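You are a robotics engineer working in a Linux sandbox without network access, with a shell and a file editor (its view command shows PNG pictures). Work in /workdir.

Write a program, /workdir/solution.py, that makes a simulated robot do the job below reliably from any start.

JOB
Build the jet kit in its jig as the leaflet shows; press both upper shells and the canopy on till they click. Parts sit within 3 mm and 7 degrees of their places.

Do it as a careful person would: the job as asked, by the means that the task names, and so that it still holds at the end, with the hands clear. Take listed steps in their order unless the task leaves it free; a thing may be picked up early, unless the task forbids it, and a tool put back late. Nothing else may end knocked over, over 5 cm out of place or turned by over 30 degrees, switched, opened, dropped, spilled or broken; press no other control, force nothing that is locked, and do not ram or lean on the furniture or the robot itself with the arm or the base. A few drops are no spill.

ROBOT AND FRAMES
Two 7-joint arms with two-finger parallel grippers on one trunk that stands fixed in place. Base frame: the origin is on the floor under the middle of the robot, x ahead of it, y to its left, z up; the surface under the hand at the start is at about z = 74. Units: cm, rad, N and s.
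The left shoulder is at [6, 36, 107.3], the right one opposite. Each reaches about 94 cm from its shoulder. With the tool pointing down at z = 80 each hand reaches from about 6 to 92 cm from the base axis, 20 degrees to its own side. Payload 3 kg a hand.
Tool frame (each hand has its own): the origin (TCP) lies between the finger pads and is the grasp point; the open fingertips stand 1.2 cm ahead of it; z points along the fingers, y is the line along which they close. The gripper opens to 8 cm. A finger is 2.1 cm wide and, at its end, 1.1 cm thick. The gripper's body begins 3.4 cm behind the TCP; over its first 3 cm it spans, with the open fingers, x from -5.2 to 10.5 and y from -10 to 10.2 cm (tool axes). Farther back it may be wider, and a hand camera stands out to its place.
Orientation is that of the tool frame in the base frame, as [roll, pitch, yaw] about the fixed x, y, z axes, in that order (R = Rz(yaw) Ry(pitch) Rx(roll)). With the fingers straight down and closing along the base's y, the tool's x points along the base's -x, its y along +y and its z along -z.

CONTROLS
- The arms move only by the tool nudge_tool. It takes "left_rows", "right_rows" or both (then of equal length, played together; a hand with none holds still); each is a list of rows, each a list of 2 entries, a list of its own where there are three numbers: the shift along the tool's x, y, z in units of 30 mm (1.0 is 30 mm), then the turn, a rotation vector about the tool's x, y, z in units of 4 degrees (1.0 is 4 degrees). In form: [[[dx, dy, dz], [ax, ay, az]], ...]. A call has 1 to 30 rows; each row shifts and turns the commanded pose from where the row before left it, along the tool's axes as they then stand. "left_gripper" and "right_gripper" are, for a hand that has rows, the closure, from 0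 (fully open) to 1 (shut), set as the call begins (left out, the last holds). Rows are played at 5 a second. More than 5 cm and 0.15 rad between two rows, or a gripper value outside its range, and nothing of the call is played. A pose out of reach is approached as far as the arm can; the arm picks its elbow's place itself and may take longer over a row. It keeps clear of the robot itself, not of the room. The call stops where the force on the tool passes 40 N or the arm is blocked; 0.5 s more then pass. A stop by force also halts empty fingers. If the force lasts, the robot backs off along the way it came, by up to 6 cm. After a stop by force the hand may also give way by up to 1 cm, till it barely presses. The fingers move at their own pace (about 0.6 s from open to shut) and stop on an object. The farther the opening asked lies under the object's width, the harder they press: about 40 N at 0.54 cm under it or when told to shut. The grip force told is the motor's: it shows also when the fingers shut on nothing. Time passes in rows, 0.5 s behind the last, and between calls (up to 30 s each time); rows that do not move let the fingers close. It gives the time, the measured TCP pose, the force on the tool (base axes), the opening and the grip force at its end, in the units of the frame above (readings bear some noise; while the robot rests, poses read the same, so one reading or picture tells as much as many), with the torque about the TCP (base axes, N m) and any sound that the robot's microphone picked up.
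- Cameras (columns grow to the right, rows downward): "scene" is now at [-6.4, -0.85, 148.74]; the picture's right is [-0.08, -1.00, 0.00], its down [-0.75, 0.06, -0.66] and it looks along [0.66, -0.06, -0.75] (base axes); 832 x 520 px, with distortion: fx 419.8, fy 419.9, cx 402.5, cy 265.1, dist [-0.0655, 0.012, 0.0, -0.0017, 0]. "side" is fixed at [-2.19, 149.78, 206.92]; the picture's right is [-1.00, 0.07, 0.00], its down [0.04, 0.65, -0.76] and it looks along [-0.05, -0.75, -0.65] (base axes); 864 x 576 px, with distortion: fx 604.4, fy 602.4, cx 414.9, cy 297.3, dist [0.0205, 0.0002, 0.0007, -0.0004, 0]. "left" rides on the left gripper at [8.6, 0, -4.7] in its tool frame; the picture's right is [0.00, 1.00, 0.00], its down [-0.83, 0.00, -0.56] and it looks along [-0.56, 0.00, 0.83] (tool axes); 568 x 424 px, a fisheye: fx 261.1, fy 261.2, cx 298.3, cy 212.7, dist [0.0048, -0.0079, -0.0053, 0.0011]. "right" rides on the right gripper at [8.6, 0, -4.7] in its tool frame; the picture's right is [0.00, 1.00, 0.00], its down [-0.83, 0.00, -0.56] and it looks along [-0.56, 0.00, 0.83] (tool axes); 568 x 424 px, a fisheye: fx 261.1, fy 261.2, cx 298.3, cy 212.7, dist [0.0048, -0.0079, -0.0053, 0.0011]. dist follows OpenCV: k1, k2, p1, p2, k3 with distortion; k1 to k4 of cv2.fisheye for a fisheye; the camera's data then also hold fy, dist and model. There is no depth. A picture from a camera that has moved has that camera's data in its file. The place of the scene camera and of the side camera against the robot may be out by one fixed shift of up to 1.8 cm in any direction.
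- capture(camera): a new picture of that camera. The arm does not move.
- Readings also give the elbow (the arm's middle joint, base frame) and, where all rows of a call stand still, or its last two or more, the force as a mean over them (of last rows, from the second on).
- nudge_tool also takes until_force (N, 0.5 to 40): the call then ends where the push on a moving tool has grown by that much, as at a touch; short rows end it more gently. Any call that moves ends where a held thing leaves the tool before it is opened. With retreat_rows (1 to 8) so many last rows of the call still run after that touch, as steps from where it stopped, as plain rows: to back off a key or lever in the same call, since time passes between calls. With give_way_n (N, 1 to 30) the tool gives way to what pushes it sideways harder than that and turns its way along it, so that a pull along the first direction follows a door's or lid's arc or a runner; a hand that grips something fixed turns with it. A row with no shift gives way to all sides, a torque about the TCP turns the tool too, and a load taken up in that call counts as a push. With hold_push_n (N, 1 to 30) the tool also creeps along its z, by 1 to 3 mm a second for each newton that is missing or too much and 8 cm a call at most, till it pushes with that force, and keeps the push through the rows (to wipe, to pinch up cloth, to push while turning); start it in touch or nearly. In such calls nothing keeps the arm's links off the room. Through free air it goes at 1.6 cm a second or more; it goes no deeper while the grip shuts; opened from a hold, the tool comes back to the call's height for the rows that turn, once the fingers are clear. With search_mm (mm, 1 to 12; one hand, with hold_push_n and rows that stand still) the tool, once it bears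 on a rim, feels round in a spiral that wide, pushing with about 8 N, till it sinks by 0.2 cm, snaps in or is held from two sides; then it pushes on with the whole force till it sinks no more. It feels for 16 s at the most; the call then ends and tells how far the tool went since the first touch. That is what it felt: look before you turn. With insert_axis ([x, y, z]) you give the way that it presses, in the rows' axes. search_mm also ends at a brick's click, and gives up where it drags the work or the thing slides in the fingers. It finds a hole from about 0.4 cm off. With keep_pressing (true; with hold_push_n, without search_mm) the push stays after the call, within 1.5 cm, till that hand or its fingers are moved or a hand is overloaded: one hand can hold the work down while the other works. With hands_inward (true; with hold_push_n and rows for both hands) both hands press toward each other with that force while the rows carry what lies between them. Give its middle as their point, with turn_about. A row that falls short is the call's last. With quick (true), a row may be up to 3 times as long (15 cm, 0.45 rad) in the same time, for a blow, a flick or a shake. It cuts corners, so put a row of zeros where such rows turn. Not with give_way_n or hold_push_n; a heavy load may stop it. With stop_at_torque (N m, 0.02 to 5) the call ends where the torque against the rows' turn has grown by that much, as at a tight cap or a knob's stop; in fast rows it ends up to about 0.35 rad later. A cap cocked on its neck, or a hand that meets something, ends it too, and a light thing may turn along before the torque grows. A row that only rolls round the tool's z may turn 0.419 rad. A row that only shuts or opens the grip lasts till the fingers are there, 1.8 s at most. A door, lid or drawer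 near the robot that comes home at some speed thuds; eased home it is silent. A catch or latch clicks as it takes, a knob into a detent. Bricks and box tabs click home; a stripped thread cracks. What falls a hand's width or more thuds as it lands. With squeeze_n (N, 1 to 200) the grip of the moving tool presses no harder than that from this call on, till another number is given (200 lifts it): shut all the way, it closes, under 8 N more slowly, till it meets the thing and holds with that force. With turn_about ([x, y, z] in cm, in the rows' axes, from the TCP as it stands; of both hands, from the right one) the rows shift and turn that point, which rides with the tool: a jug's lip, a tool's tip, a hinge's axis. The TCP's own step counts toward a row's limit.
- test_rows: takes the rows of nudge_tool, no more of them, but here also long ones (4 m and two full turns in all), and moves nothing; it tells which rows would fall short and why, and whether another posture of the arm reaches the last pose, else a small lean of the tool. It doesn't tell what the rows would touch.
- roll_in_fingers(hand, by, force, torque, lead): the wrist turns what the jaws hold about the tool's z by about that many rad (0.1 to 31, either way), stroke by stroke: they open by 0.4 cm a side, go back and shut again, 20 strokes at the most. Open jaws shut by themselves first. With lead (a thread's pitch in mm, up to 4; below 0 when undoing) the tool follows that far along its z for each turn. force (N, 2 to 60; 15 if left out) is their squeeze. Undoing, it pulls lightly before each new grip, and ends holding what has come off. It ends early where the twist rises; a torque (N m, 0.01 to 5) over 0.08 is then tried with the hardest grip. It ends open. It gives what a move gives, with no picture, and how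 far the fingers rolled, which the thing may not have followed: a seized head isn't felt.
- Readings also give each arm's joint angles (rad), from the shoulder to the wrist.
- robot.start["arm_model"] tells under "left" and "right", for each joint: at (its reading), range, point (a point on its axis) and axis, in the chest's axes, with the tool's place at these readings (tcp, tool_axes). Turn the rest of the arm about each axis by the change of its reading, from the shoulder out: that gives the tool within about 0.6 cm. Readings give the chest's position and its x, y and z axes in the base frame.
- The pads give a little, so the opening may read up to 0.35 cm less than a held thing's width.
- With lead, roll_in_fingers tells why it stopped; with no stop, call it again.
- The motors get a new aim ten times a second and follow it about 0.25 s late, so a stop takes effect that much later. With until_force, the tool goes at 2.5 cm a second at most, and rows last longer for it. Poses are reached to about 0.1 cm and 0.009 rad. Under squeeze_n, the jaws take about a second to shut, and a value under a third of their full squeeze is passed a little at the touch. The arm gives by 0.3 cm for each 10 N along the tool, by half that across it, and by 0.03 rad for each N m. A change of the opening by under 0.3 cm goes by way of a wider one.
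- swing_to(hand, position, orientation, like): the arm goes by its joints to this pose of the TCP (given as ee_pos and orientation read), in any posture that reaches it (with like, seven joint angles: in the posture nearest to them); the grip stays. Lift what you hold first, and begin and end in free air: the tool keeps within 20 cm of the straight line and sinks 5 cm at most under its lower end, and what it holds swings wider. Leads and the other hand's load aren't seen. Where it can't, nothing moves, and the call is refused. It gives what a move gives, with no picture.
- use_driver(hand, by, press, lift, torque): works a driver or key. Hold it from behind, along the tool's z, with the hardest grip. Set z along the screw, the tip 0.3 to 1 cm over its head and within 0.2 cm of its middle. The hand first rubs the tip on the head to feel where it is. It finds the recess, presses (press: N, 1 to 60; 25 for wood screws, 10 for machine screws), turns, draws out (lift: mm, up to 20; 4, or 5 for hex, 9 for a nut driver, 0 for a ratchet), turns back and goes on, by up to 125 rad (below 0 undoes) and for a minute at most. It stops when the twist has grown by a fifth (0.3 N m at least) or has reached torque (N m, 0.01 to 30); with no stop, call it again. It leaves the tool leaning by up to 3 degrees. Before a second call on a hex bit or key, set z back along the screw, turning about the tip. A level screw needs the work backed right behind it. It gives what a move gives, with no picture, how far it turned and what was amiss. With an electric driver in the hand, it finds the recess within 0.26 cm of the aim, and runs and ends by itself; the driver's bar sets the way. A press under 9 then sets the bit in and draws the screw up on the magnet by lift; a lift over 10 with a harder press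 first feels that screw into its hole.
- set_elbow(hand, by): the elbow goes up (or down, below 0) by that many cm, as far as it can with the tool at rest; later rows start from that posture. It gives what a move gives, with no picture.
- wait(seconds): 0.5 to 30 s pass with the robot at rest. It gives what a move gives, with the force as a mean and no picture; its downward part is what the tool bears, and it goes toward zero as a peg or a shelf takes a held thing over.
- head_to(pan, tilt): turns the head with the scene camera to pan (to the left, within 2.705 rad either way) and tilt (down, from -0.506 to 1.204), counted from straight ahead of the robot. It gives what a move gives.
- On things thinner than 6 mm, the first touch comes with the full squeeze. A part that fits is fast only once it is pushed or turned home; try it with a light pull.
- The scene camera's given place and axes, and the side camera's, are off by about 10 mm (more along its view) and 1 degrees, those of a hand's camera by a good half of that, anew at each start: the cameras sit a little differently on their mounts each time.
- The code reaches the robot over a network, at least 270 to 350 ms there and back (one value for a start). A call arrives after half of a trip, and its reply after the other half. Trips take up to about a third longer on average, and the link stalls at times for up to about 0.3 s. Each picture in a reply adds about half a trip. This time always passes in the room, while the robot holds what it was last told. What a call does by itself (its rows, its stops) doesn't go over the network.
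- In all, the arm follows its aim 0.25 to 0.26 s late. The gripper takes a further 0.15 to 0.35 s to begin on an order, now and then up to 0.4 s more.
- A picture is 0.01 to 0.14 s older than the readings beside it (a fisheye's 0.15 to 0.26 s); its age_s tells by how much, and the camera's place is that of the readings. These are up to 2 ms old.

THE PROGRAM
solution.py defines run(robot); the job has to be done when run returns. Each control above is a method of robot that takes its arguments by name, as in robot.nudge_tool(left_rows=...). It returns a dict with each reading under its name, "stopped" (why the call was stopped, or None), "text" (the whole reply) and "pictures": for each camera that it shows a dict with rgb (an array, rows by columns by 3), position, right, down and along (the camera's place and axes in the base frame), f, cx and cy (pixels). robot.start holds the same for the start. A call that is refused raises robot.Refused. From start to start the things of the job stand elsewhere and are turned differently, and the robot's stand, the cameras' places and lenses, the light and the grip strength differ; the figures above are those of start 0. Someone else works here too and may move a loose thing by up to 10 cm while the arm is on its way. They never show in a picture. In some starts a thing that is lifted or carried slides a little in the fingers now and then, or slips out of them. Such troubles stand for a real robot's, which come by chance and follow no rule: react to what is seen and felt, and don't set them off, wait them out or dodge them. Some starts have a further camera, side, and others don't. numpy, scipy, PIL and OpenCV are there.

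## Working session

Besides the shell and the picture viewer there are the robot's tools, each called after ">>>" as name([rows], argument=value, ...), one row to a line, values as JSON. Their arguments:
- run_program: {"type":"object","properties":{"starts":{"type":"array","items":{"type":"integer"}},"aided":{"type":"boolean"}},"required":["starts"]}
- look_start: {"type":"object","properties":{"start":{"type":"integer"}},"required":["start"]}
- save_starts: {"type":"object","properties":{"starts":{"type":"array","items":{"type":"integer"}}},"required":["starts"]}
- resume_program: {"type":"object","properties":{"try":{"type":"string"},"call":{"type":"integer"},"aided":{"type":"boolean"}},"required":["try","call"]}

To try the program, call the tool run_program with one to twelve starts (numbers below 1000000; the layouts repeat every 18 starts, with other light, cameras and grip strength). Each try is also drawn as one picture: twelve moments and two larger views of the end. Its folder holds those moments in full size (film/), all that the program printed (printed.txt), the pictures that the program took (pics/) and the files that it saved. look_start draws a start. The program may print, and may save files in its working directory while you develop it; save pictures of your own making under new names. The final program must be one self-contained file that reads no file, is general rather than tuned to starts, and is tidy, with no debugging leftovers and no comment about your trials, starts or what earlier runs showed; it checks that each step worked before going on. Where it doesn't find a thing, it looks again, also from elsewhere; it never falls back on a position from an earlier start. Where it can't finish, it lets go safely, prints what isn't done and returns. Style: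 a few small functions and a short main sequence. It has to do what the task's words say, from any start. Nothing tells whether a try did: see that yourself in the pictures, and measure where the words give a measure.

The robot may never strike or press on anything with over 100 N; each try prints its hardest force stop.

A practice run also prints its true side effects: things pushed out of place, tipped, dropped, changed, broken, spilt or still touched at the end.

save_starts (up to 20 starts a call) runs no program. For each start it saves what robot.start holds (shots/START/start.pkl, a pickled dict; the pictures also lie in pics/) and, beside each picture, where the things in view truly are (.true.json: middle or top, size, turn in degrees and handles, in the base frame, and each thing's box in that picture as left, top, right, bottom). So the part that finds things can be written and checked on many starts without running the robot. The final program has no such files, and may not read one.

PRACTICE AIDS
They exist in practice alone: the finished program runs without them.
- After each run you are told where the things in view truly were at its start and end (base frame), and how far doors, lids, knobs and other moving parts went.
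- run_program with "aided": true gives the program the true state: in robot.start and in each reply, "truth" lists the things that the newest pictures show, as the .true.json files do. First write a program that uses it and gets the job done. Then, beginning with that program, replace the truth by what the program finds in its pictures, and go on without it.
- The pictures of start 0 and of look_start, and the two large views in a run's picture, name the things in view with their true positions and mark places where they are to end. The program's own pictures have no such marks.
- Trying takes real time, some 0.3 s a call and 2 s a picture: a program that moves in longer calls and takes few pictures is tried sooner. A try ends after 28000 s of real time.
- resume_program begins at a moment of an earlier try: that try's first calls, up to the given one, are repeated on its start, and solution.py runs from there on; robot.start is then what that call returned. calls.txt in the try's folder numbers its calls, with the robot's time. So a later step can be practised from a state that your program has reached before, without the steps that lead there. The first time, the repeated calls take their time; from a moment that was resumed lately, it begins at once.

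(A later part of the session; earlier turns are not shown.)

```bash
cd /workdir; wc -l src/*.py; cat mk.sh; ls runs | tail -20
```

```text
    76 src/a_base.py
   290 src/b_shapes.py
   217 src/c_pic.py
   147 src/d_arm.py
    65 src/e_fit.py
   202 src/f_find.py
   128 src/g_kit.py
   199 src/h_bench.py
   244 src/i_look.py
   120 src/j_plan.py
   181 src/k_act.py
   168 src/m_main.py
  2037 total
#!/bin/bash
# mk.sh [stop_at] [resume.pkl]
cd /workdir; cat src/[a-z]_*.py dev/debug.py > solution.py; echo "STOP_AT, RESUME = ${1:-99}, '${2:-}'" >> solution.py; python3 -c "import ast;ast.parse(open('solution.py').read())"
023_start0
024_start36
024_start37
024_start39
024_start43
025_start43
026_start43
027_start54
027_start55
027_start57
027_start60
027_start61
027_start63
027_start64
027_start71
028_start57
029_start55
030_start54
031_start54
032_start54
```

```bash
cd /workdir; cat src/a_base.py src/b_shapes.py src/c_pic.py src/d_arm.py
```

```text
"""Build the swing-wing trainer kit in its jig.

The hand cameras are calibrated on the grid of the cutting mat. Each part is found by matching its
shape to pictures, gripped where the hand has room both at the part and at its place, measured again
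in the fingers, eased in by touch, and looked at afterwards. Lengths are in cm, angles in degrees.
A part's frame has x aft, y to starboard and z up; the jet's and the mat's have z = 0 on the mat.
"""
import itertools
import re
from dataclasses import dataclass
from functools import cache, cached_property

import cv2
import numpy as np
from numpy.linalg import inv, norm
from scipy.spatial import ConvexHull, KDTree
from scipy.spatial.transform import Rotation

cv2.setNumThreads(1)


class Trouble(Exception):
    """A step did not work out."""


# ---------------------------------------------------------------- poses

@cache
def turn(x=0, y=0, z=0):
    return Rotation.from_euler("xyz", (x, y, z), degrees=True).as_matrix()


def pose(at=(0, 0, 0), axes=np.eye(3)):
    result = np.eye(4)
    result[:3, :3], result[:3, 3] = axes, at
    return result


def twist(step):
    """The pose for a shift and a rotation vector (rad)."""
    return pose(step[:3], Rotation.from_rotvec(step[3:]).as_matrix())


def difference(start, end):
    """The shift and rotation vector that lead from one pose to another, in the axes of the first."""
    step = inv(start) @ end
    return np.r_[step[:3, 3], Rotation.from_matrix(step[:3, :3]).as_rotvec()]


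def shifted(frame, by):
    return pose(frame[:3, 3] + by, frame[:3, :3])


def between(start, end, count):
    step = difference(start, end)
    return [start @ twist(step * share) for share in np.linspace(0, 1, count + 1)[1:]]


def moved(frame, points):
    return np.asarray(points) @ frame[:3, :3].T + frame[:3, 3]


def unit(vectors):
    return vectors / (norm(vectors, axis=-1, keepdims=True) + 1e-12)


def dot(a, b):
    return np.einsum("...i,...i", a, b)


def lattice(*axes):
    return np.stack(np.meshgrid(*axes, indexing="ij"), -1).astype(float)


UP = np.array([0.0, 0.0, 1.0])
FINGERS_DOWN = turn(y=180)


# ---------------------------------------------------------------- shapes

def loft(rings, paint, capped=True):
    """A body through rings of points, as corners and painted faces; paint may differ from ring to ring."""
    rings = np.array(rings, float)
    count, size = rings.shape[:2]
    paints = [paint] * count if isinstance(paint, str) else paint
    faces = [([i * size + j, i * size + (j + 1) % size, (i + 1) * size + (j + 1) % size, (i + 1) * size + j], paints[i])
             for i in range(count - 1) for j in range(size)]
    if capped:
        faces += [(list(range(size)), paints[0]), (list(range((count - 1) * size, count * size)), paints[-1])]
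    return rings.reshape(-1, 3), faces


def oblong(x, y, length, width, z):
    return [(x + a * length / 2, y + b * width / 2, z) for a, b in ((-1, -1), (1, -1), (1, 1), (-1, 1))]


def block(x, y, length, width, bottom, top, paint):
    return loft([oblong(x, y, length, width, z) for z in (bottom, top)], paint)


def pocket(x, y, outer, inner, bottom, top, paint, floor=None):
    return loft([oblong(x, y, *outer, bottom), oblong(x, y, *outer, top), oblong(x, y, *inner, top),
                 oblong(x, y, *inner, floor or bottom)], paint, capped=False)


def plate(outline, half_width, paint):
    return loft([[(x, y, z) for x, z in outline] for y in (-half_width, half_width)], paint)


def turned(profile, paint, y=0, z=0):
    angles = np.arange(20) * np.pi / 10
    return loft([np.c_[np.full(20, x), y + r * np.cos(angles), z + r * np.sin(angles)] for x, r in profile], paint)


def arch(x, half_width, height, roundness, base=0, sweep=(0, 180), count=13):
    angles = np.radians(np.linspace(*sweep, count))
    return [(x, half_width * np.sign(c) * abs(c) ** roundness, base + height * abs(s) ** roundness)
            for c, s in zip(np.cos(angles), np.sin(angles))]


def aerofoil(lead, trail, half_thickness):
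    return [(lead + u * (trail - lead), v * half_thickness)
            for u, v in ((0, 0), (.27, 1), (.65, 1), (1, 0), (.65, -1), (.27, -1))]


def mirrored(bodies):
    return [(corners * (1, -1, 1), faces) for corners, faces in bodies]


def both_sides(*bodies):
    return list(bodies) + mirrored(bodies)


def hidden(points, eye, triangles):
    """Which points have a triangle between them and the eye."""
    a, b, c = (triangles - eye).astype(np.float32).transpose(1, 0, 2)
    rays, normal = (points - eye).astype(np.float32), np.cross(b - a, c - a)
    depth = dot(normal, a)
    covered = rays @ (normal * np.sign(depth)[:, None]).T * .996 > np.abs(depth)
    for start, end in ((a, b), (b, c), (c, a)):
        covered &= rays @ (np.cross(start, end - start) * np.sign(depth)[:, None]).T > 0
    return covered.any(1)


class Shape:
    """Bodies as triangles, as points along their edges and as painted points on their skin."""

    def __init__(self, bodies, spacing=.2):
        polygons = [(corners[face], paint) for corners, faces in bodies for face, paint in faces]
        self.triangles = np.array([(p[0], p[i], p[i + 1]) for p, _ in polygons for i in range(1, len(p) - 1)])
        self.corners = np.vstack([corners for corners, _ in bodies])
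        self.sample_skin([paint for p, paint in polygons for _ in p[2:]], 1.5 * spacing)
        self.sample_edges(bodies, spacing)
        self.centre = self.skin.mean(0)
        self.radius = norm(self.corners - self.centre, axis=1).max()
        self.cloud = np.vstack([self.skin, self.edges[::2]])

    def sample_skin(self, paints, spacing):
        a, b, c = self.triangles.transpose(1, 0, 2)
        normals = np.cross(b - a, c - a)
        area = np.cumsum(norm(normals, axis=1)) / 2
        which = np.searchsorted(area, np.arange(spacing ** 2 / 2, area[-1], spacing ** 2))
        shares = np.outer(np.arange(len(which)), (.7549, .5698)) % 1
        shares = np.where(shares.sum(1, keepdims=True) > 1, 1 - shares, shares)
        self.skin = a[which] + shares[:, :1] * (b - a)[which] + shares[:, 1:] * (c - a)[which]
        self.normals, self.paints = unit(normals[which]), np.array([PAINTS.index(paint) for paint in paints])[which]

    def sample_edges(self, bodies, spacing):
        rows = []
        for corners, faces in bodies:
            beside = {}
            for face, paint in faces:
                for ends in zip(face, face[1:] + face[:1]):
                    beside.setdefault(tuple(sorted(ends)), []).append((corners[face].mean(0), paint))
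            for (i, j), sides in beside.items():
                length, along = norm(corners[j] - corners[i]), unit(corners[j] - corners[i])
                flanks = np.array([sides[0][0], sides[-1][0]]) - corners[i]
                flanks = unit(flanks - np.outer(flanks @ along, along))
                sharp = flanks[0] @ flanks[1] > -.8 or sides[0][1] != sides[-1][1]
                count = max(1, round(length / spacing)) * (length > .06)
                rows += [(*(corners[i] + along * length * (k + .5) / count), *along, *flanks.ravel(), length / count, sharp)
                         for k in range(count)]
        self.edges, self.along, self.flank, self.other_flank, rest = np.split(np.array(rows), [3, 6, 9, 12], 1)
        self.lengths, self.sharp = rest[:, 0], rest[:, 1] > 0

    def outline(self, eye):
        """Which edge points lie on a contour as seen from the eye."""
        across = np.cross(self.edges - eye, self.along)
        return dot(across, self.flank) * dot(across, self.other_flank) > 0

    def in_sight(self, points, where, picture, others):
        """Which of its points a picture shows; others are triangles of things that may be in the way."""
        seen = picture.shows(picture.project(moved(where, points))) if len(points) else np.zeros(0, bool)
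        eye, others = moved(inv(where), picture.eye), moved(inv(where), others)
        seen[seen] = ~hidden(points[seen], eye, np.concatenate([self.triangles, others]))
        return seen

    def visible_edges(self, where, picture, others):
        """Edge points in sight, about three pixels apart, with their directions and how surely each shows."""
        eye = moved(inv(where), picture.eye)
        contour, offsets = self.outline(eye), self.edges - eye
        angles = self.lengths * norm(np.cross(self.along, unit(offsets)), axis=1) / norm(offsets, axis=1)
        chosen = np.flatnonzero(np.diff(np.cumsum(angles * picture.focal[0] * (contour | self.sharp)) // 3, prepend=0))
        chosen = chosen[self.in_sight(self.edges[chosen], where, picture, others)]
        return self.edges[chosen], self.along[chosen], np.where(contour[chosen], 1, .6)


# Log brightness, log red/green and log blue/green under a standard light, and how much each of them varies.
TONES = {"mat": (4.31, -.40, -.12, .3, .08, .04), "table": (5.05, .05, -.11, .18, .02, .025),
         "grey": (5.1, -.045, 0, .35, .035, .03), "white": (5.2, .01, -.06, .25, .03, .03),
         "cream": (5.34, .03, -.14, .22, .03, .04), "black": (3.7, -.02, -.05, .5, .09, .09),
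         "olive": (4.3, -.15, -.45, .55, .07, .16), "orange": (4.6, .52, -.55, .4, .17, .22),
         "steel": (4.85, 0, -.08, .6, .07, .06), "brass": (4.3, .31, -.56, .45, .09, .15),
         "iron": (4.1, .06, -.07, .45, .08, .09), "glass": (4.75, -.11, .01, .25, .05, .03),
         "wood": (4.7, .2, -.4, .4, .08, .12), "khaki": (4.19, -.03, -.27, .42, .05, .09),
         "yellow": (4.83, .12, -.54, .3, .07, .15), "rust": (4, .63, -.85, .6, .13, .24)}
PAINTS = list(TONES)
DECK = 2.6


def hull_bodies():
    def deck(*stations):
        return loft([[(x, -w, DECK - .55), (x, w, DECK - .55), (x, w, DECK + .02), (x, -w, DECK + .02)]
                     for x, w in stations], "white")

    def seat(x, y, length, width, height):
        return pocket(x, y, (length + .3, width + .3), (length, width), DECK + .02, DECK + .02 + height, "white")

    def bulkhead(ends, half_width, height, roundness):
        return loft([arch(x, half_width, height, roundness, DECK) + [(x, -half_width, 2.05), (x, half_width, 2.05)]
                     for x in ends], "grey")

    return [deck((-10.07, 1.73), (-8, 1.95), (-4.1, 1.95)), deck((-4.21, 4.31), (15, 4.31), (18.59, 3.85)),
            seat(-8.59, 0, 1.8, 1.95, .36), seat(-4.01, 0, 6.15, 2.78, .35), seat(5.39, 0, 2.93, 2.93, .45),
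            seat(16.65, 0, 2.55, 2.55, .3), bulkhead((-10.41, -10.05), 1.72, 2.4, .6), bulkhead((18.59, 19), 3.71, 2.64, .4),
            turned([(-12.02, .55), (-11.82, .7), (-10.45, .7)], "white", 0, 3.4),
            *both_sides(seat(-1.91, 3.09, 3.75, 1.66, .27), seat(11, 1.7, 6.75, 2.15, .68),
                        turned([(20.5, .45), (20.3, .6), (19, .6)], "white", 1.7, 3.87))]


def fixture_bodies():
    """The jig and the rests, in the mat's frame."""
    jig = both_sides(block(-6.55, 2.25, 1.7, .55, 0, 2.4, "wood"), block(-4.7, 3.4, .8, 1.45, 0, 2.4, "wood"),
                     *(block(x, 4.67, 1.7, .6, 0, 2.4, "wood") for x in (-.55, 12.45)))
    rails = [block(x, y + side * offset, length, width, 0, height, "wood")
             for x, y, length, offset, width, height in
             ((11.2, -11, 5.2, 1.15, .25, .5), (21, -11, 5.2, 1.15, .25, .5), (28.6, -12.47, 1.6, 1.28, .25, .5),
              (34.4, -12.47, 1.6, 1.28, .25, .5), (41.4, -8.15, 4, .4, .4, .9), (41.4, -12.95, 4, .4, .4, .9),
              (-16.6, -13.03, 1.6, 1.75, .3, .8)) for side in (-1, 1)]
    bars = [block(x, y, 6.4, .8, 0, 1.3, "black") for x, y in ((30.3, 6), (30.3, 11.8), (40.3, 7.6), (40.3, 1.7))]
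    return jig + rails + bars + [block(19.45, 0, .85, 3.2, 0, 2.4, "wood")]


def tub_bodies():
    return [block(0, 0, 5.91, 2.5, 0, .18, "olive")] + [
        body for x in (-1.4, 1.4) for body in (pocket(x, 0, (2.68, 2.58), (1.71, 1.63), .18, 1.57, "olive", .35),
                                               block(x - 1.05, 0, .31, 1.94, 1.57, 2.14, "iron"),
                                               *both_sides(block(x + .1, 1.08, 1.2, .25, 1.57, 1.6, "iron")))]


def seat_bodies():
    return [plate([(.12, 1.3), (.12, 2.52), (.67, 2.52), (.67, 0), (-.67, 0), (-.67, 1.3)], .68, "black"),
            plate([(-.65, 1.3), (.12, 1.3), (.12, 2.46), (0, 2.46), (0, 1.41), (-.65, 1.41)], .53, "khaki"),
            block(.34, 0, .64, .89, 2.52, 3.02, "black"), block(-.05, 0, .14, .63, 2.88, 3.02, "yellow")]


def intake_bodies():
    return [plate([(-1.79, 0), (1.79, 0), (1.79, 2.33), (-2.67, 2.17), (-1.79, .4)], .735, "grey"),
            *both_sides(block(-1.41, .74, .3, .02, .74, 2.18, "orange"))]


def spar_bodies():
    bar = [[(x * width / 2, y, z) for x, z in ((-1, .76), (1, .76), (1, 1.17), (-1, 1.17))]
           for y, width in ((1.4, 2.23), (7.8, 2.23), (8.2, 1.7))]
    return [block(0, 0, 2.8, 2.8, 0, 2.35, "cream"), *both_sides(loft(bar, "cream"))]


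def tailplane_bodies():
    def blade(stations, paint):
        return loft([[(lead, y, .7 - t), (trail, y, .7 - t), (trail, y, .7 + t), (lead, y, .7 + t)]
                     for y, lead, trail, t in stations], paint)
    return [block(0, 0, 2.39, 2.39, 0, 1.82, "grey"),
            *both_sides(blade([(1.2, -1.4, 1.41, .15), (4.43, -1.4, 1.41, .15)], "grey"),
                        blade([(4.43, -1.4, 1.93, .14), (8.58, 1.8, 3.88, .08), (9.5, 2.5, 4.31, .07)], ["grey", "orange"]))]


def front_shell_bodies():
    nose = ((-5.2, 1.8, 2.36), (-3.8, 1.85, 2.49), (-2.51, 1.92, 2.63))
    cheek = [arch(x, w, h, .53, 0, (0, 78), 7) + [(x, .8, h - .4), (x, w - .55, h - .5), (x, w - .55, 0)] for x, w, h in nose]
    wall = [[(x, y, z) for y, z in ((1.93, 0), (1.92, 1), (1.88, 1.8), (1.77, 2.33), (1.37, 2.33), (1.37, 0))]
            for x in (-2.51, 4.19)]
    panel = [[(x, -.8, h - .4), (x, -.8, h - .03), (x, 0, h), (x, .8, h - .03), (x, .8, h - .4)] for x, _, h in nose[::2]]
    return [loft(panel, "iron"), loft([arch(4.19, 1.93, 2.65, .53, count=17), arch(5.14, 1.93, 2.8, .53, count=17)], "grey"),
            *both_sides(loft(cheek, "grey"), loft(wall, "grey"), block(.9, 1.91, 5, .06, .83, 1.1, "orange"))]


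def rear_shell_bodies():
    def half_width(x):
        return np.interp(x, (14.6, 18.15), (4.29, 3.85))

    def roof(x, height):
        inner = half_width(x) - 1
        rise = np.degrees(np.arcsin((1.5 / height) ** (1 / .37)))
        return arch(x, half_width(x), height, .37, 0, (rise, 180 - rise), 11) + [
            (x, -inner, 1.5), (x, -inner, 2.4), (x, inner, 2.4), (x, inner, 1.5)]

    skirts = [loft([[(x, half_width(x) - d, z) for d, z in ((0, low), (.05, 1.5), (1, 1.5), (1, low))] for x in ends], "grey")
              for *ends, low in ((0, 3.87, 0), (3.87, 6.15, 1.3), (6.15, 14.8, 0), (14.8, 18.15, .9))]
    spine = [arch(x, w, h, .54, 2.6, count=11)
             for x, w, h in ((0, 1.2, 1.54), (3, 1.2, 1.52), (6, 1.15, 1.3), (9.5, 1, 1.05), (13.6, .55, .36))]
    return [loft([roof(0, 2.8), roof(14.6, 2.77), roof(18.15, 2.65)], "grey"), loft(spine, "grey"),
            *both_sides(*skirts, pocket(15.28, 2.62, (3.72, .85), (3.35, .47), 2.4, 3.61, "grey", 2.8))]
< truncated lines 313-463 >
...one[3:]) ** 2).sum(1) / 5) ** -4 / tone[3:].prod()
                               for tone in np.float32(list(TONES.values()))])
    rivals = np.column_stack([density[:, 2:].max(1)] * 2 + [density[:, :2].max(1)] * (len(PAINTS) - 2))
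    return np.uint8(255 * density / (density + rivals / 3 + 8))


def within(corners, points, margin=0.0):
    return ((points[..., :2] > corners[0] + margin) & (points[..., :2] < corners[1] - margin)).all(-1)


def lighting(picture, mat):
    """What to add to a picture's log colours so that mat and table look as they do under a standard light."""
    eye, span = moved(inv(mat), picture.eye), np.arange(-25, 25, .7)
    spots = lattice(eye[0] + span, eye[1] + span)
    view, shown = picture.plan_view(mat, eye[0] + span, eye[1] + span, -.3)
    on_mat = shown & within(MAT_CORNERS, spots, 1) & is_mat(view)
    on_table = shown & within(TABLE_CORNERS, spots, 1) & ~within(MAT_CORNERS, spots, -1) & (spots[..., 1] < 19)
    ratios = np.vstack([(57, 88, 78) / (view[on_mat] + 2), (170, 160, 144) / (view[on_table] + 2)])
    return np.median(np.log(ratios), axis=0) if len(ratios) > 20 else np.zeros(3)


def box_corners(boxes):
    """The corners of boxes that are given by their lowest and highest ones."""
    return boxes[:, list(itertools.product((0, 1), repeat=3)), (0, 1, 2)]


def finger_boxes(closed, opened):
    """All that the fingers sweep between two openings, as boxes in the tool's frame."""
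    one = FINGER + np.array([(0, closed / 2, 0), (0, opened / 2, 0)])
    return np.concatenate([one, np.sort(one * (1, -1, 1), axis=1)])


def is_mat(rgb):
    red, green, blue = np.moveaxis(rgb.astype(np.float32), -1, 0)
    return (green > 1.2 * red + 3) & (green > .9 * blue) & (blue > 1.05 * red)


def mat_outline(pictures, guess, cell):
    """The frame of the mat, from the green in a plan view about a guessed frame."""
    xs, ys = np.arange(-75, 85, cell), np.arange(-55, 55, cell)
    green, seen = np.zeros((2, len(xs), len(ys)), np.float32)
    for picture in pictures:
        view, shown = picture.plan_view(guess, xs, ys)
        green += is_mat(cv2.blur(view, (3, 3))) & shown
        seen += shown
    mask = cv2.morphologyEx((green > .5 * seen).astype(np.uint8), cv2.MORPH_OPEN, np.ones((3, 3)))
    mask = cv2.morphologyEx(mask, cv2.MORPH_CLOSE, np.ones((int(3 / cell) | 1,) * 2))
    outlines = cv2.findContours(mask, cv2.RETR_EXTERNAL, cv2.CHAIN_APPROX_NONE)[0]
    if not outlines:
        return None
    corners = cv2.boxPoints(cv2.minAreaRect(max(outlines, key=cv2.contourArea)))[:, ::-1] * cell + (xs[0], ys[0])
    short, long = sorted(np.diff(corners[:3], axis=0), key=norm)
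    if np.abs(np.array([norm(long), norm(short)]) / np.ptp(MAT_CORNERS, axis=0) - 1).max() > .15:
        return None
    middle = pose((*corners.mean(0), 0), turn(z=np.degrees(np.arctan(long[1] / long[0]))))
    return guess @ middle @ pose((*-MAT_CORNERS.mean(0), 0))


def grid_marks(picture, mat, per_cm=16):
    """Rays (in the camera's axes) to points on the mat's grid lines, and the mat axis that each line crosses."""
    eye = moved(inv(mat), picture.eye)
    span = np.arange(-.8, .8, 1 / per_cm / eye[2]) * eye[2]
    view, shown = picture.plan_view(mat, eye[0] + span, eye[1] + span, GRID_HEIGHT)
    green, level = (is_mat(cv2.blur(view, (9, 9))) & shown).astype(np.uint8), np.log(view.mean(2) + 10)
    points, crossed = [], []
    for axis, (plain, image) in enumerate([(green.T, level.T), (green, level)]):
        plain = cv2.erode(plain, np.ones((21, 9), np.uint8), borderValue=0)[::per_cm] > 0
        image = cv2.blur(image, (1, 17))[::per_cm]
        ridge = cv2.GaussianBlur(image, (9, 1), 1) - cv2.GaussianBlur(image, (21, 1), 3)
        row, column = np.nonzero(plain & (ridge > .012) & (ridge == cv2.dilate(ridge, np.ones((1, 25)))))
        before, at, after = (ridge[row, column + k] for k in (-1, 0, 1))
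        across, along = span[column] + (before - after) / (before - 2 * at + after) / 2 / per_cm, span[row * per_cm]
        points.append(np.c_[(along, across) if axis else (across, along)] + eye[:2])
        crossed += [axis] * len(row)
    points = np.c_[np.vstack(points), np.full(len(crossed), GRID_HEIGHT)]
    return unit(moved(inv(picture.camera) @ mat, points)), np.array(crossed, int)


def grid_equations(pictures, marks, mat):
    """For all marks: where they fall across their lines, and how that varies with the mount and the mat."""
    rows = []
    for picture, (rays, axis) in zip(pictures, marks):
        camera, each = inv(mat) @ picture.camera, np.arange(len(axis))
        rays = rays @ camera[:3, :3].T
        reach = rays * ((GRID_HEIGHT - camera[2, 3]) / rays[:, 2])[:, None]
        hits, across = camera[:3, 3] + reach, np.eye(3)[axis]
        slope = across - np.outer(rays[each, axis] / rays[:, 2], UP)
        pixel = norm(reach, axis=1) * norm(slope, axis=1) / picture.focal[0]
        rows.append(np.c_[axis, hits[each, axis], pixel, slope @ camera[:3, :3], np.cross(reach, slope) @ camera[:3, :3],
                          -across[:, :2], -np.cross(hits, across)[:, 2]])
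    rows = np.vstack(rows)
    return rows[:, 0].astype(int), rows[:, 1], rows[:, 2], rows[:, 3:]


def grid_step(axis, place, pixel, slope, spread):
    """The change that brings the marks onto their nearest lines, and how many pixels they now miss them by."""
    miss = ((place / GRID_PITCH[axis] + .5) % 1 - .5) * GRID_PITCH[axis] / pixel
    weight = (1 + (miss / spread) ** 2) ** -.5
    return -np.linalg.lstsq(slope * (weight / pixel)[:, None], miss * weight, rcond=None)[0], np.median(np.abs(miss))


def calibrate(arm, pictures, mat):
    """Correct a hand camera's mount till the grid lines in all its pictures agree; gives the grid's frame."""
    marks = [grid_marks(picture, mat) for picture in pictures]
    axis, place, _, slope = (column[::5] for column in grid_equations(pictures, marks, mat))
    if len(axis) < 100:
        raise Trouble("the mat's grid cannot be seen")
    shifts = lattice(np.arange(-2, 2.1, .25), np.arange(-2, 2.1, .25), np.arange(-3, 3.1, .3)).reshape(-1, 3)
    phases = np.array([[np.exp(2j * np.pi / GRID_PITCH[k] * (place + slope[:, :3] @ shift)[axis == k]).mean()
                        for k in (0, 1)] for shift in shifts])
    best = np.abs(phases).sum(1).argmax()
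    arm.mount = arm.mount @ pose(shifts[best])
    grid = mat @ pose((*np.angle(phases[best]) / 2 / np.pi * GRID_PITCH, 0))
    for count, spread in enumerate([5, 4, 3, 2, 1.5, 1, .7, .5, .5, .5, .5]):
        if count == 7:
            marks = [grid_marks(picture, grid) for picture in pictures]
        step, miss = grid_step(*grid_equations(pictures, marks, grid), spread)
        arm.mount, grid = arm.mount @ twist(step[:6]), grid @ twist([*step[6:8], 0, 0, 0, step[8]])
    if miss > .6:
        raise Trouble(f"the {arm.side} camera does not agree with the mat's grid")
    return grid


# ---------------------------------------------------------------- arms

STILL = [[0, 0, 0], [0, 0, 0]]
FULL_OPENING = 8.0
PALM = np.array([((-2.1, -10.2, -11), (2.1, 10.2, -3.4)), ((-5.3, -1.6, -11), (0, 1.6, -4.4)),
                 ((0, -1.5, -8.5), (11, 1.5, -4.8)), ((-4.4, -4.4, -24), (4.4, 4.4, -9))])


class Arm:
    """One arm with its gripper and its hand camera."""

    def __init__(self, robot, side, sounds):
        self.robot, self.side, self.sounds = robot, side, sounds
        self.model = {key: np.array(value, float) for key, value in robot.start["arm_model"][side].items()}
        self.chest = pose(robot.start["chest position"], np.transpose(robot.start["chest axes"]))
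        self.shoulder = moved(self.chest, self.model["point"][0])
        self.parking = pose(self.shoulder + (36, 0, 30), turn(y=150))
        self.load = self.held = self.imprint = self.plan = None
        self.mishaps = []
        self.read(robot.start)
        self.aim = self.tool
        self.given_mount = inv(self.tool) @ given_camera(robot.start["pictures"][side])
        self.mount = self.given_mount

    def read(self, reply):
        def value(name):
            return np.array(reply[f"{self.side}_{name}"], float)
        self.tool = pose(value("ee_pos"), turn(*np.degrees(value("orientation"))))
        self.joints, self.gap, self.force = value("joint angles"), float(value("finger_gap")), value("force")
        self.stopped, self.fell_short = reply["stopped"], "out of reach" in reply["text"]
        self.listen(reply)

    def listen(self, reply):
        """Note the snap of a latch that takes and the pop of one that lets go."""
        for line in reply["text"].splitlines():
            self.sounds += re.findall("snap|pop", line) if line.startswith("heard") else []

    def chain(self, joints):
        """Tool poses, joint points and joint axes for rows of joint angles."""
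        frames, points, axes = np.tile(self.chest, (len(joints), 1, 1)), [], []
        for axis, point, angle in zip(unit(self.model["axis"]), self.model["point"], (joints - self.model["at"]).T):
            points.append(frames[:, :3] @ np.r_[point, 1])
            axes.append(frames[:, :3, :3] @ axis)
            step = np.tile(np.eye(4), (len(joints), 1, 1))
            step[:, :3, :3] = Rotation.from_rotvec(angle[:, None] * axis).as_matrix()
            step[:, :3, 3] = point - step[:, :3, :3] @ point
            frames = frames @ step
        return frames @ pose(self.model["tcp"], self.model["tool_axes"].T), np.stack(points, 1), np.stack(axes, 1)

    def postures(self, tools):
        """Elbow-up joint angles for tool poses, and how strained each is (infinite if out of reach)."""
        tools = np.array(tools)
        low, high = self.model["range"].T + [[.15], [-.15]]
        low[3] = .7
        out = tools[:, :3, 3] - 21 * tools[:, :3, 2] - self.shoulder
        joints = np.tile([0, .4, 0, 1.7, 0, 1, (low[6] + high[6]) / 2], (len(tools), 1))
        joints[:, 0] = np.arctan2(out[:, 1], out[:, 0]) * self.model["axis"][0, 2]
        now, _, axes = self.chain(joints)
        joints[:, 6] += dot(axes[:, 6], Rotation.from_matrix(tools[:, :3, :3] @ now[:, :3, :3].mT).as_rotvec())
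        for damping in np.geomspace(100, .01, 14):
            upright = np.diag([0, 0, .02, 0, .002, 0, 0]) * (damping > .05)
            joints = np.clip(joints, low, high)
            now, points, axes = self.chain(joints)
            error = np.c_[tools[:, :3, 3] - now[:, :3, 3],
                          30 * Rotation.from_matrix(tools[:, :3, :3] @ now[:, :3, :3].mT).as_rotvec()]
            slope = np.concatenate([np.cross(axes, now[:, None, :3, 3] - points), 30 * axes], 2)
            step = np.linalg.solve(slope @ slope.mT + upright + damping * np.eye(7),
                                   slope @ error[..., None] - (joints @ upright)[..., None])[..., 0]
            joints = joints + np.clip(step, -.4, .4)
        room = np.minimum(joints - low, high - joints)
        strain = (np.clip(1 - room / .4, 0, None) ** 2).sum(1) + .3 * joints[:, 2] ** 2
        for tool in self.mishaps:
            strain += 1.5 * ((norm((tools - tool)[:, :3, 3], axis=1) < 7) & (norm((tools - tool)[:, :3, :3], axis=(1, 2)) < .6))
        return joints, np.where((norm(error, axis=1) < .05) & (room.min(1) > -.01) & self.off_robot(tools), strain, np.inf)

    def off_robot(self, tools):
        """For which tool poses the hand keeps off the robot's platform and the columns under its shoulders."""
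        frames, shoulder = inv(self.chest) @ tools, self.model["point"][0]
        x, y, z = np.moveaxis(frames[:, :3, :3] @ box_corners(PALM).reshape(-1, 3).T + frames[:, :3, 3:], 1, 0)
        return ~((x < 22) & (z < -30) | (np.hypot(x - shoulder[0], np.abs(y) - abs(shoulder[1])) < 14) & (z < 12)).any(1)

    def play(self, rows, opening=None, **options):
        if opening is not None:
            options[f"{self.side}_gripper"] = float(np.clip(1 - opening / FULL_OPENING, 0, 1))
        self.read(self.robot.nudge_tool(**{f"{self.side}_rows": rows}, **options))

    def follow(self, path, rest=1, **options):
        """Take the tool through these poses, a row each; False if it was stopped or fell short on the way."""
        path = path or [self.aim]
        steps = [difference(a, b) for a, b in zip([self.aim] + path, path)]
        rows = [[(step[:3] / 3).tolist(), (np.degrees(step[3:]) / 4).tolist()] for step in steps] + [STILL] * rest
        for first in range(0, len(rows), 30):
            self.play(rows[first:first + 30], **options)
            if self.stopped or self.fell_short:
                self.aim = self.tool
                return False
        self.aim = path[-1]
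        return True

    def glide(self, target, stride=4.0, **options):
        step = difference(self.aim, target)
        count = int(max(norm(step[:3]) / stride, norm(step[3:]) / .13)) + 1
        return self.follow(between(self.aim, target, count), **options)

    def home_in(self, target, radius=0.0):
        """Take the tool to a pose close by, and work off what the joints fall short."""
        self.glide(target, stride=1.5)
        for _ in range(4):
            error = difference(self.tool, target)
            if self.stopped or norm(error[:3]) + radius * norm(error[3:]) < .05 + .004 * radius or norm(error[:3]) > .7:
                break
            self.follow([self.aim @ twist(error)])
        if self.stopped or norm(difference(self.tool, target)[:3]) > .4:
            raise Trouble(f"the {self.side} hand cannot get to its place")

    def feel(self, shift, force, stride=.15):
        """Move by a shift till something resists with that force; True if something did."""
        self.glide(shifted(self.aim, shift), stride, rest=0, until_force=force)
        return bool(self.stopped)

    def lean(self, way, force, shifts, **options):
        """Keep pressing along a way while the tool goes through some shifts in its own axes."""
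        self.follow([self.aim @ pose(shift) for shift in shifts], rest=0, hold_push_n=force,
                    insert_axis=(way @ self.tool[:3, :3]).tolist(), **options)
        self.aim = self.tool

    def set_fingers(self, opening, **options):
        self.play([STILL] * 3, opening, **options)

    def swing(self, target):
        """Go by the joints to a pose in free air."""
        (joints,), _ = self.postures([target])
        try:
            self.read(self.robot.swing_to(hand=self.side, position=target[:3, 3].tolist(), like=joints.tolist(),
                                          orientation=Rotation.from_matrix(target[:3, :3]).as_euler("xyz").tolist()))
        except self.robot.Refused:
            return False
        arrived = not self.stopped and norm((target - self.tool)[:3, 3]) < .7
        self.aim = target if arrived else self.tool
        return arrived

    def picture(self):
        reply = self.robot.capture(camera=self.side)
        self.listen(reply)
        return Picture(reply["pictures"][self.side], self)
```

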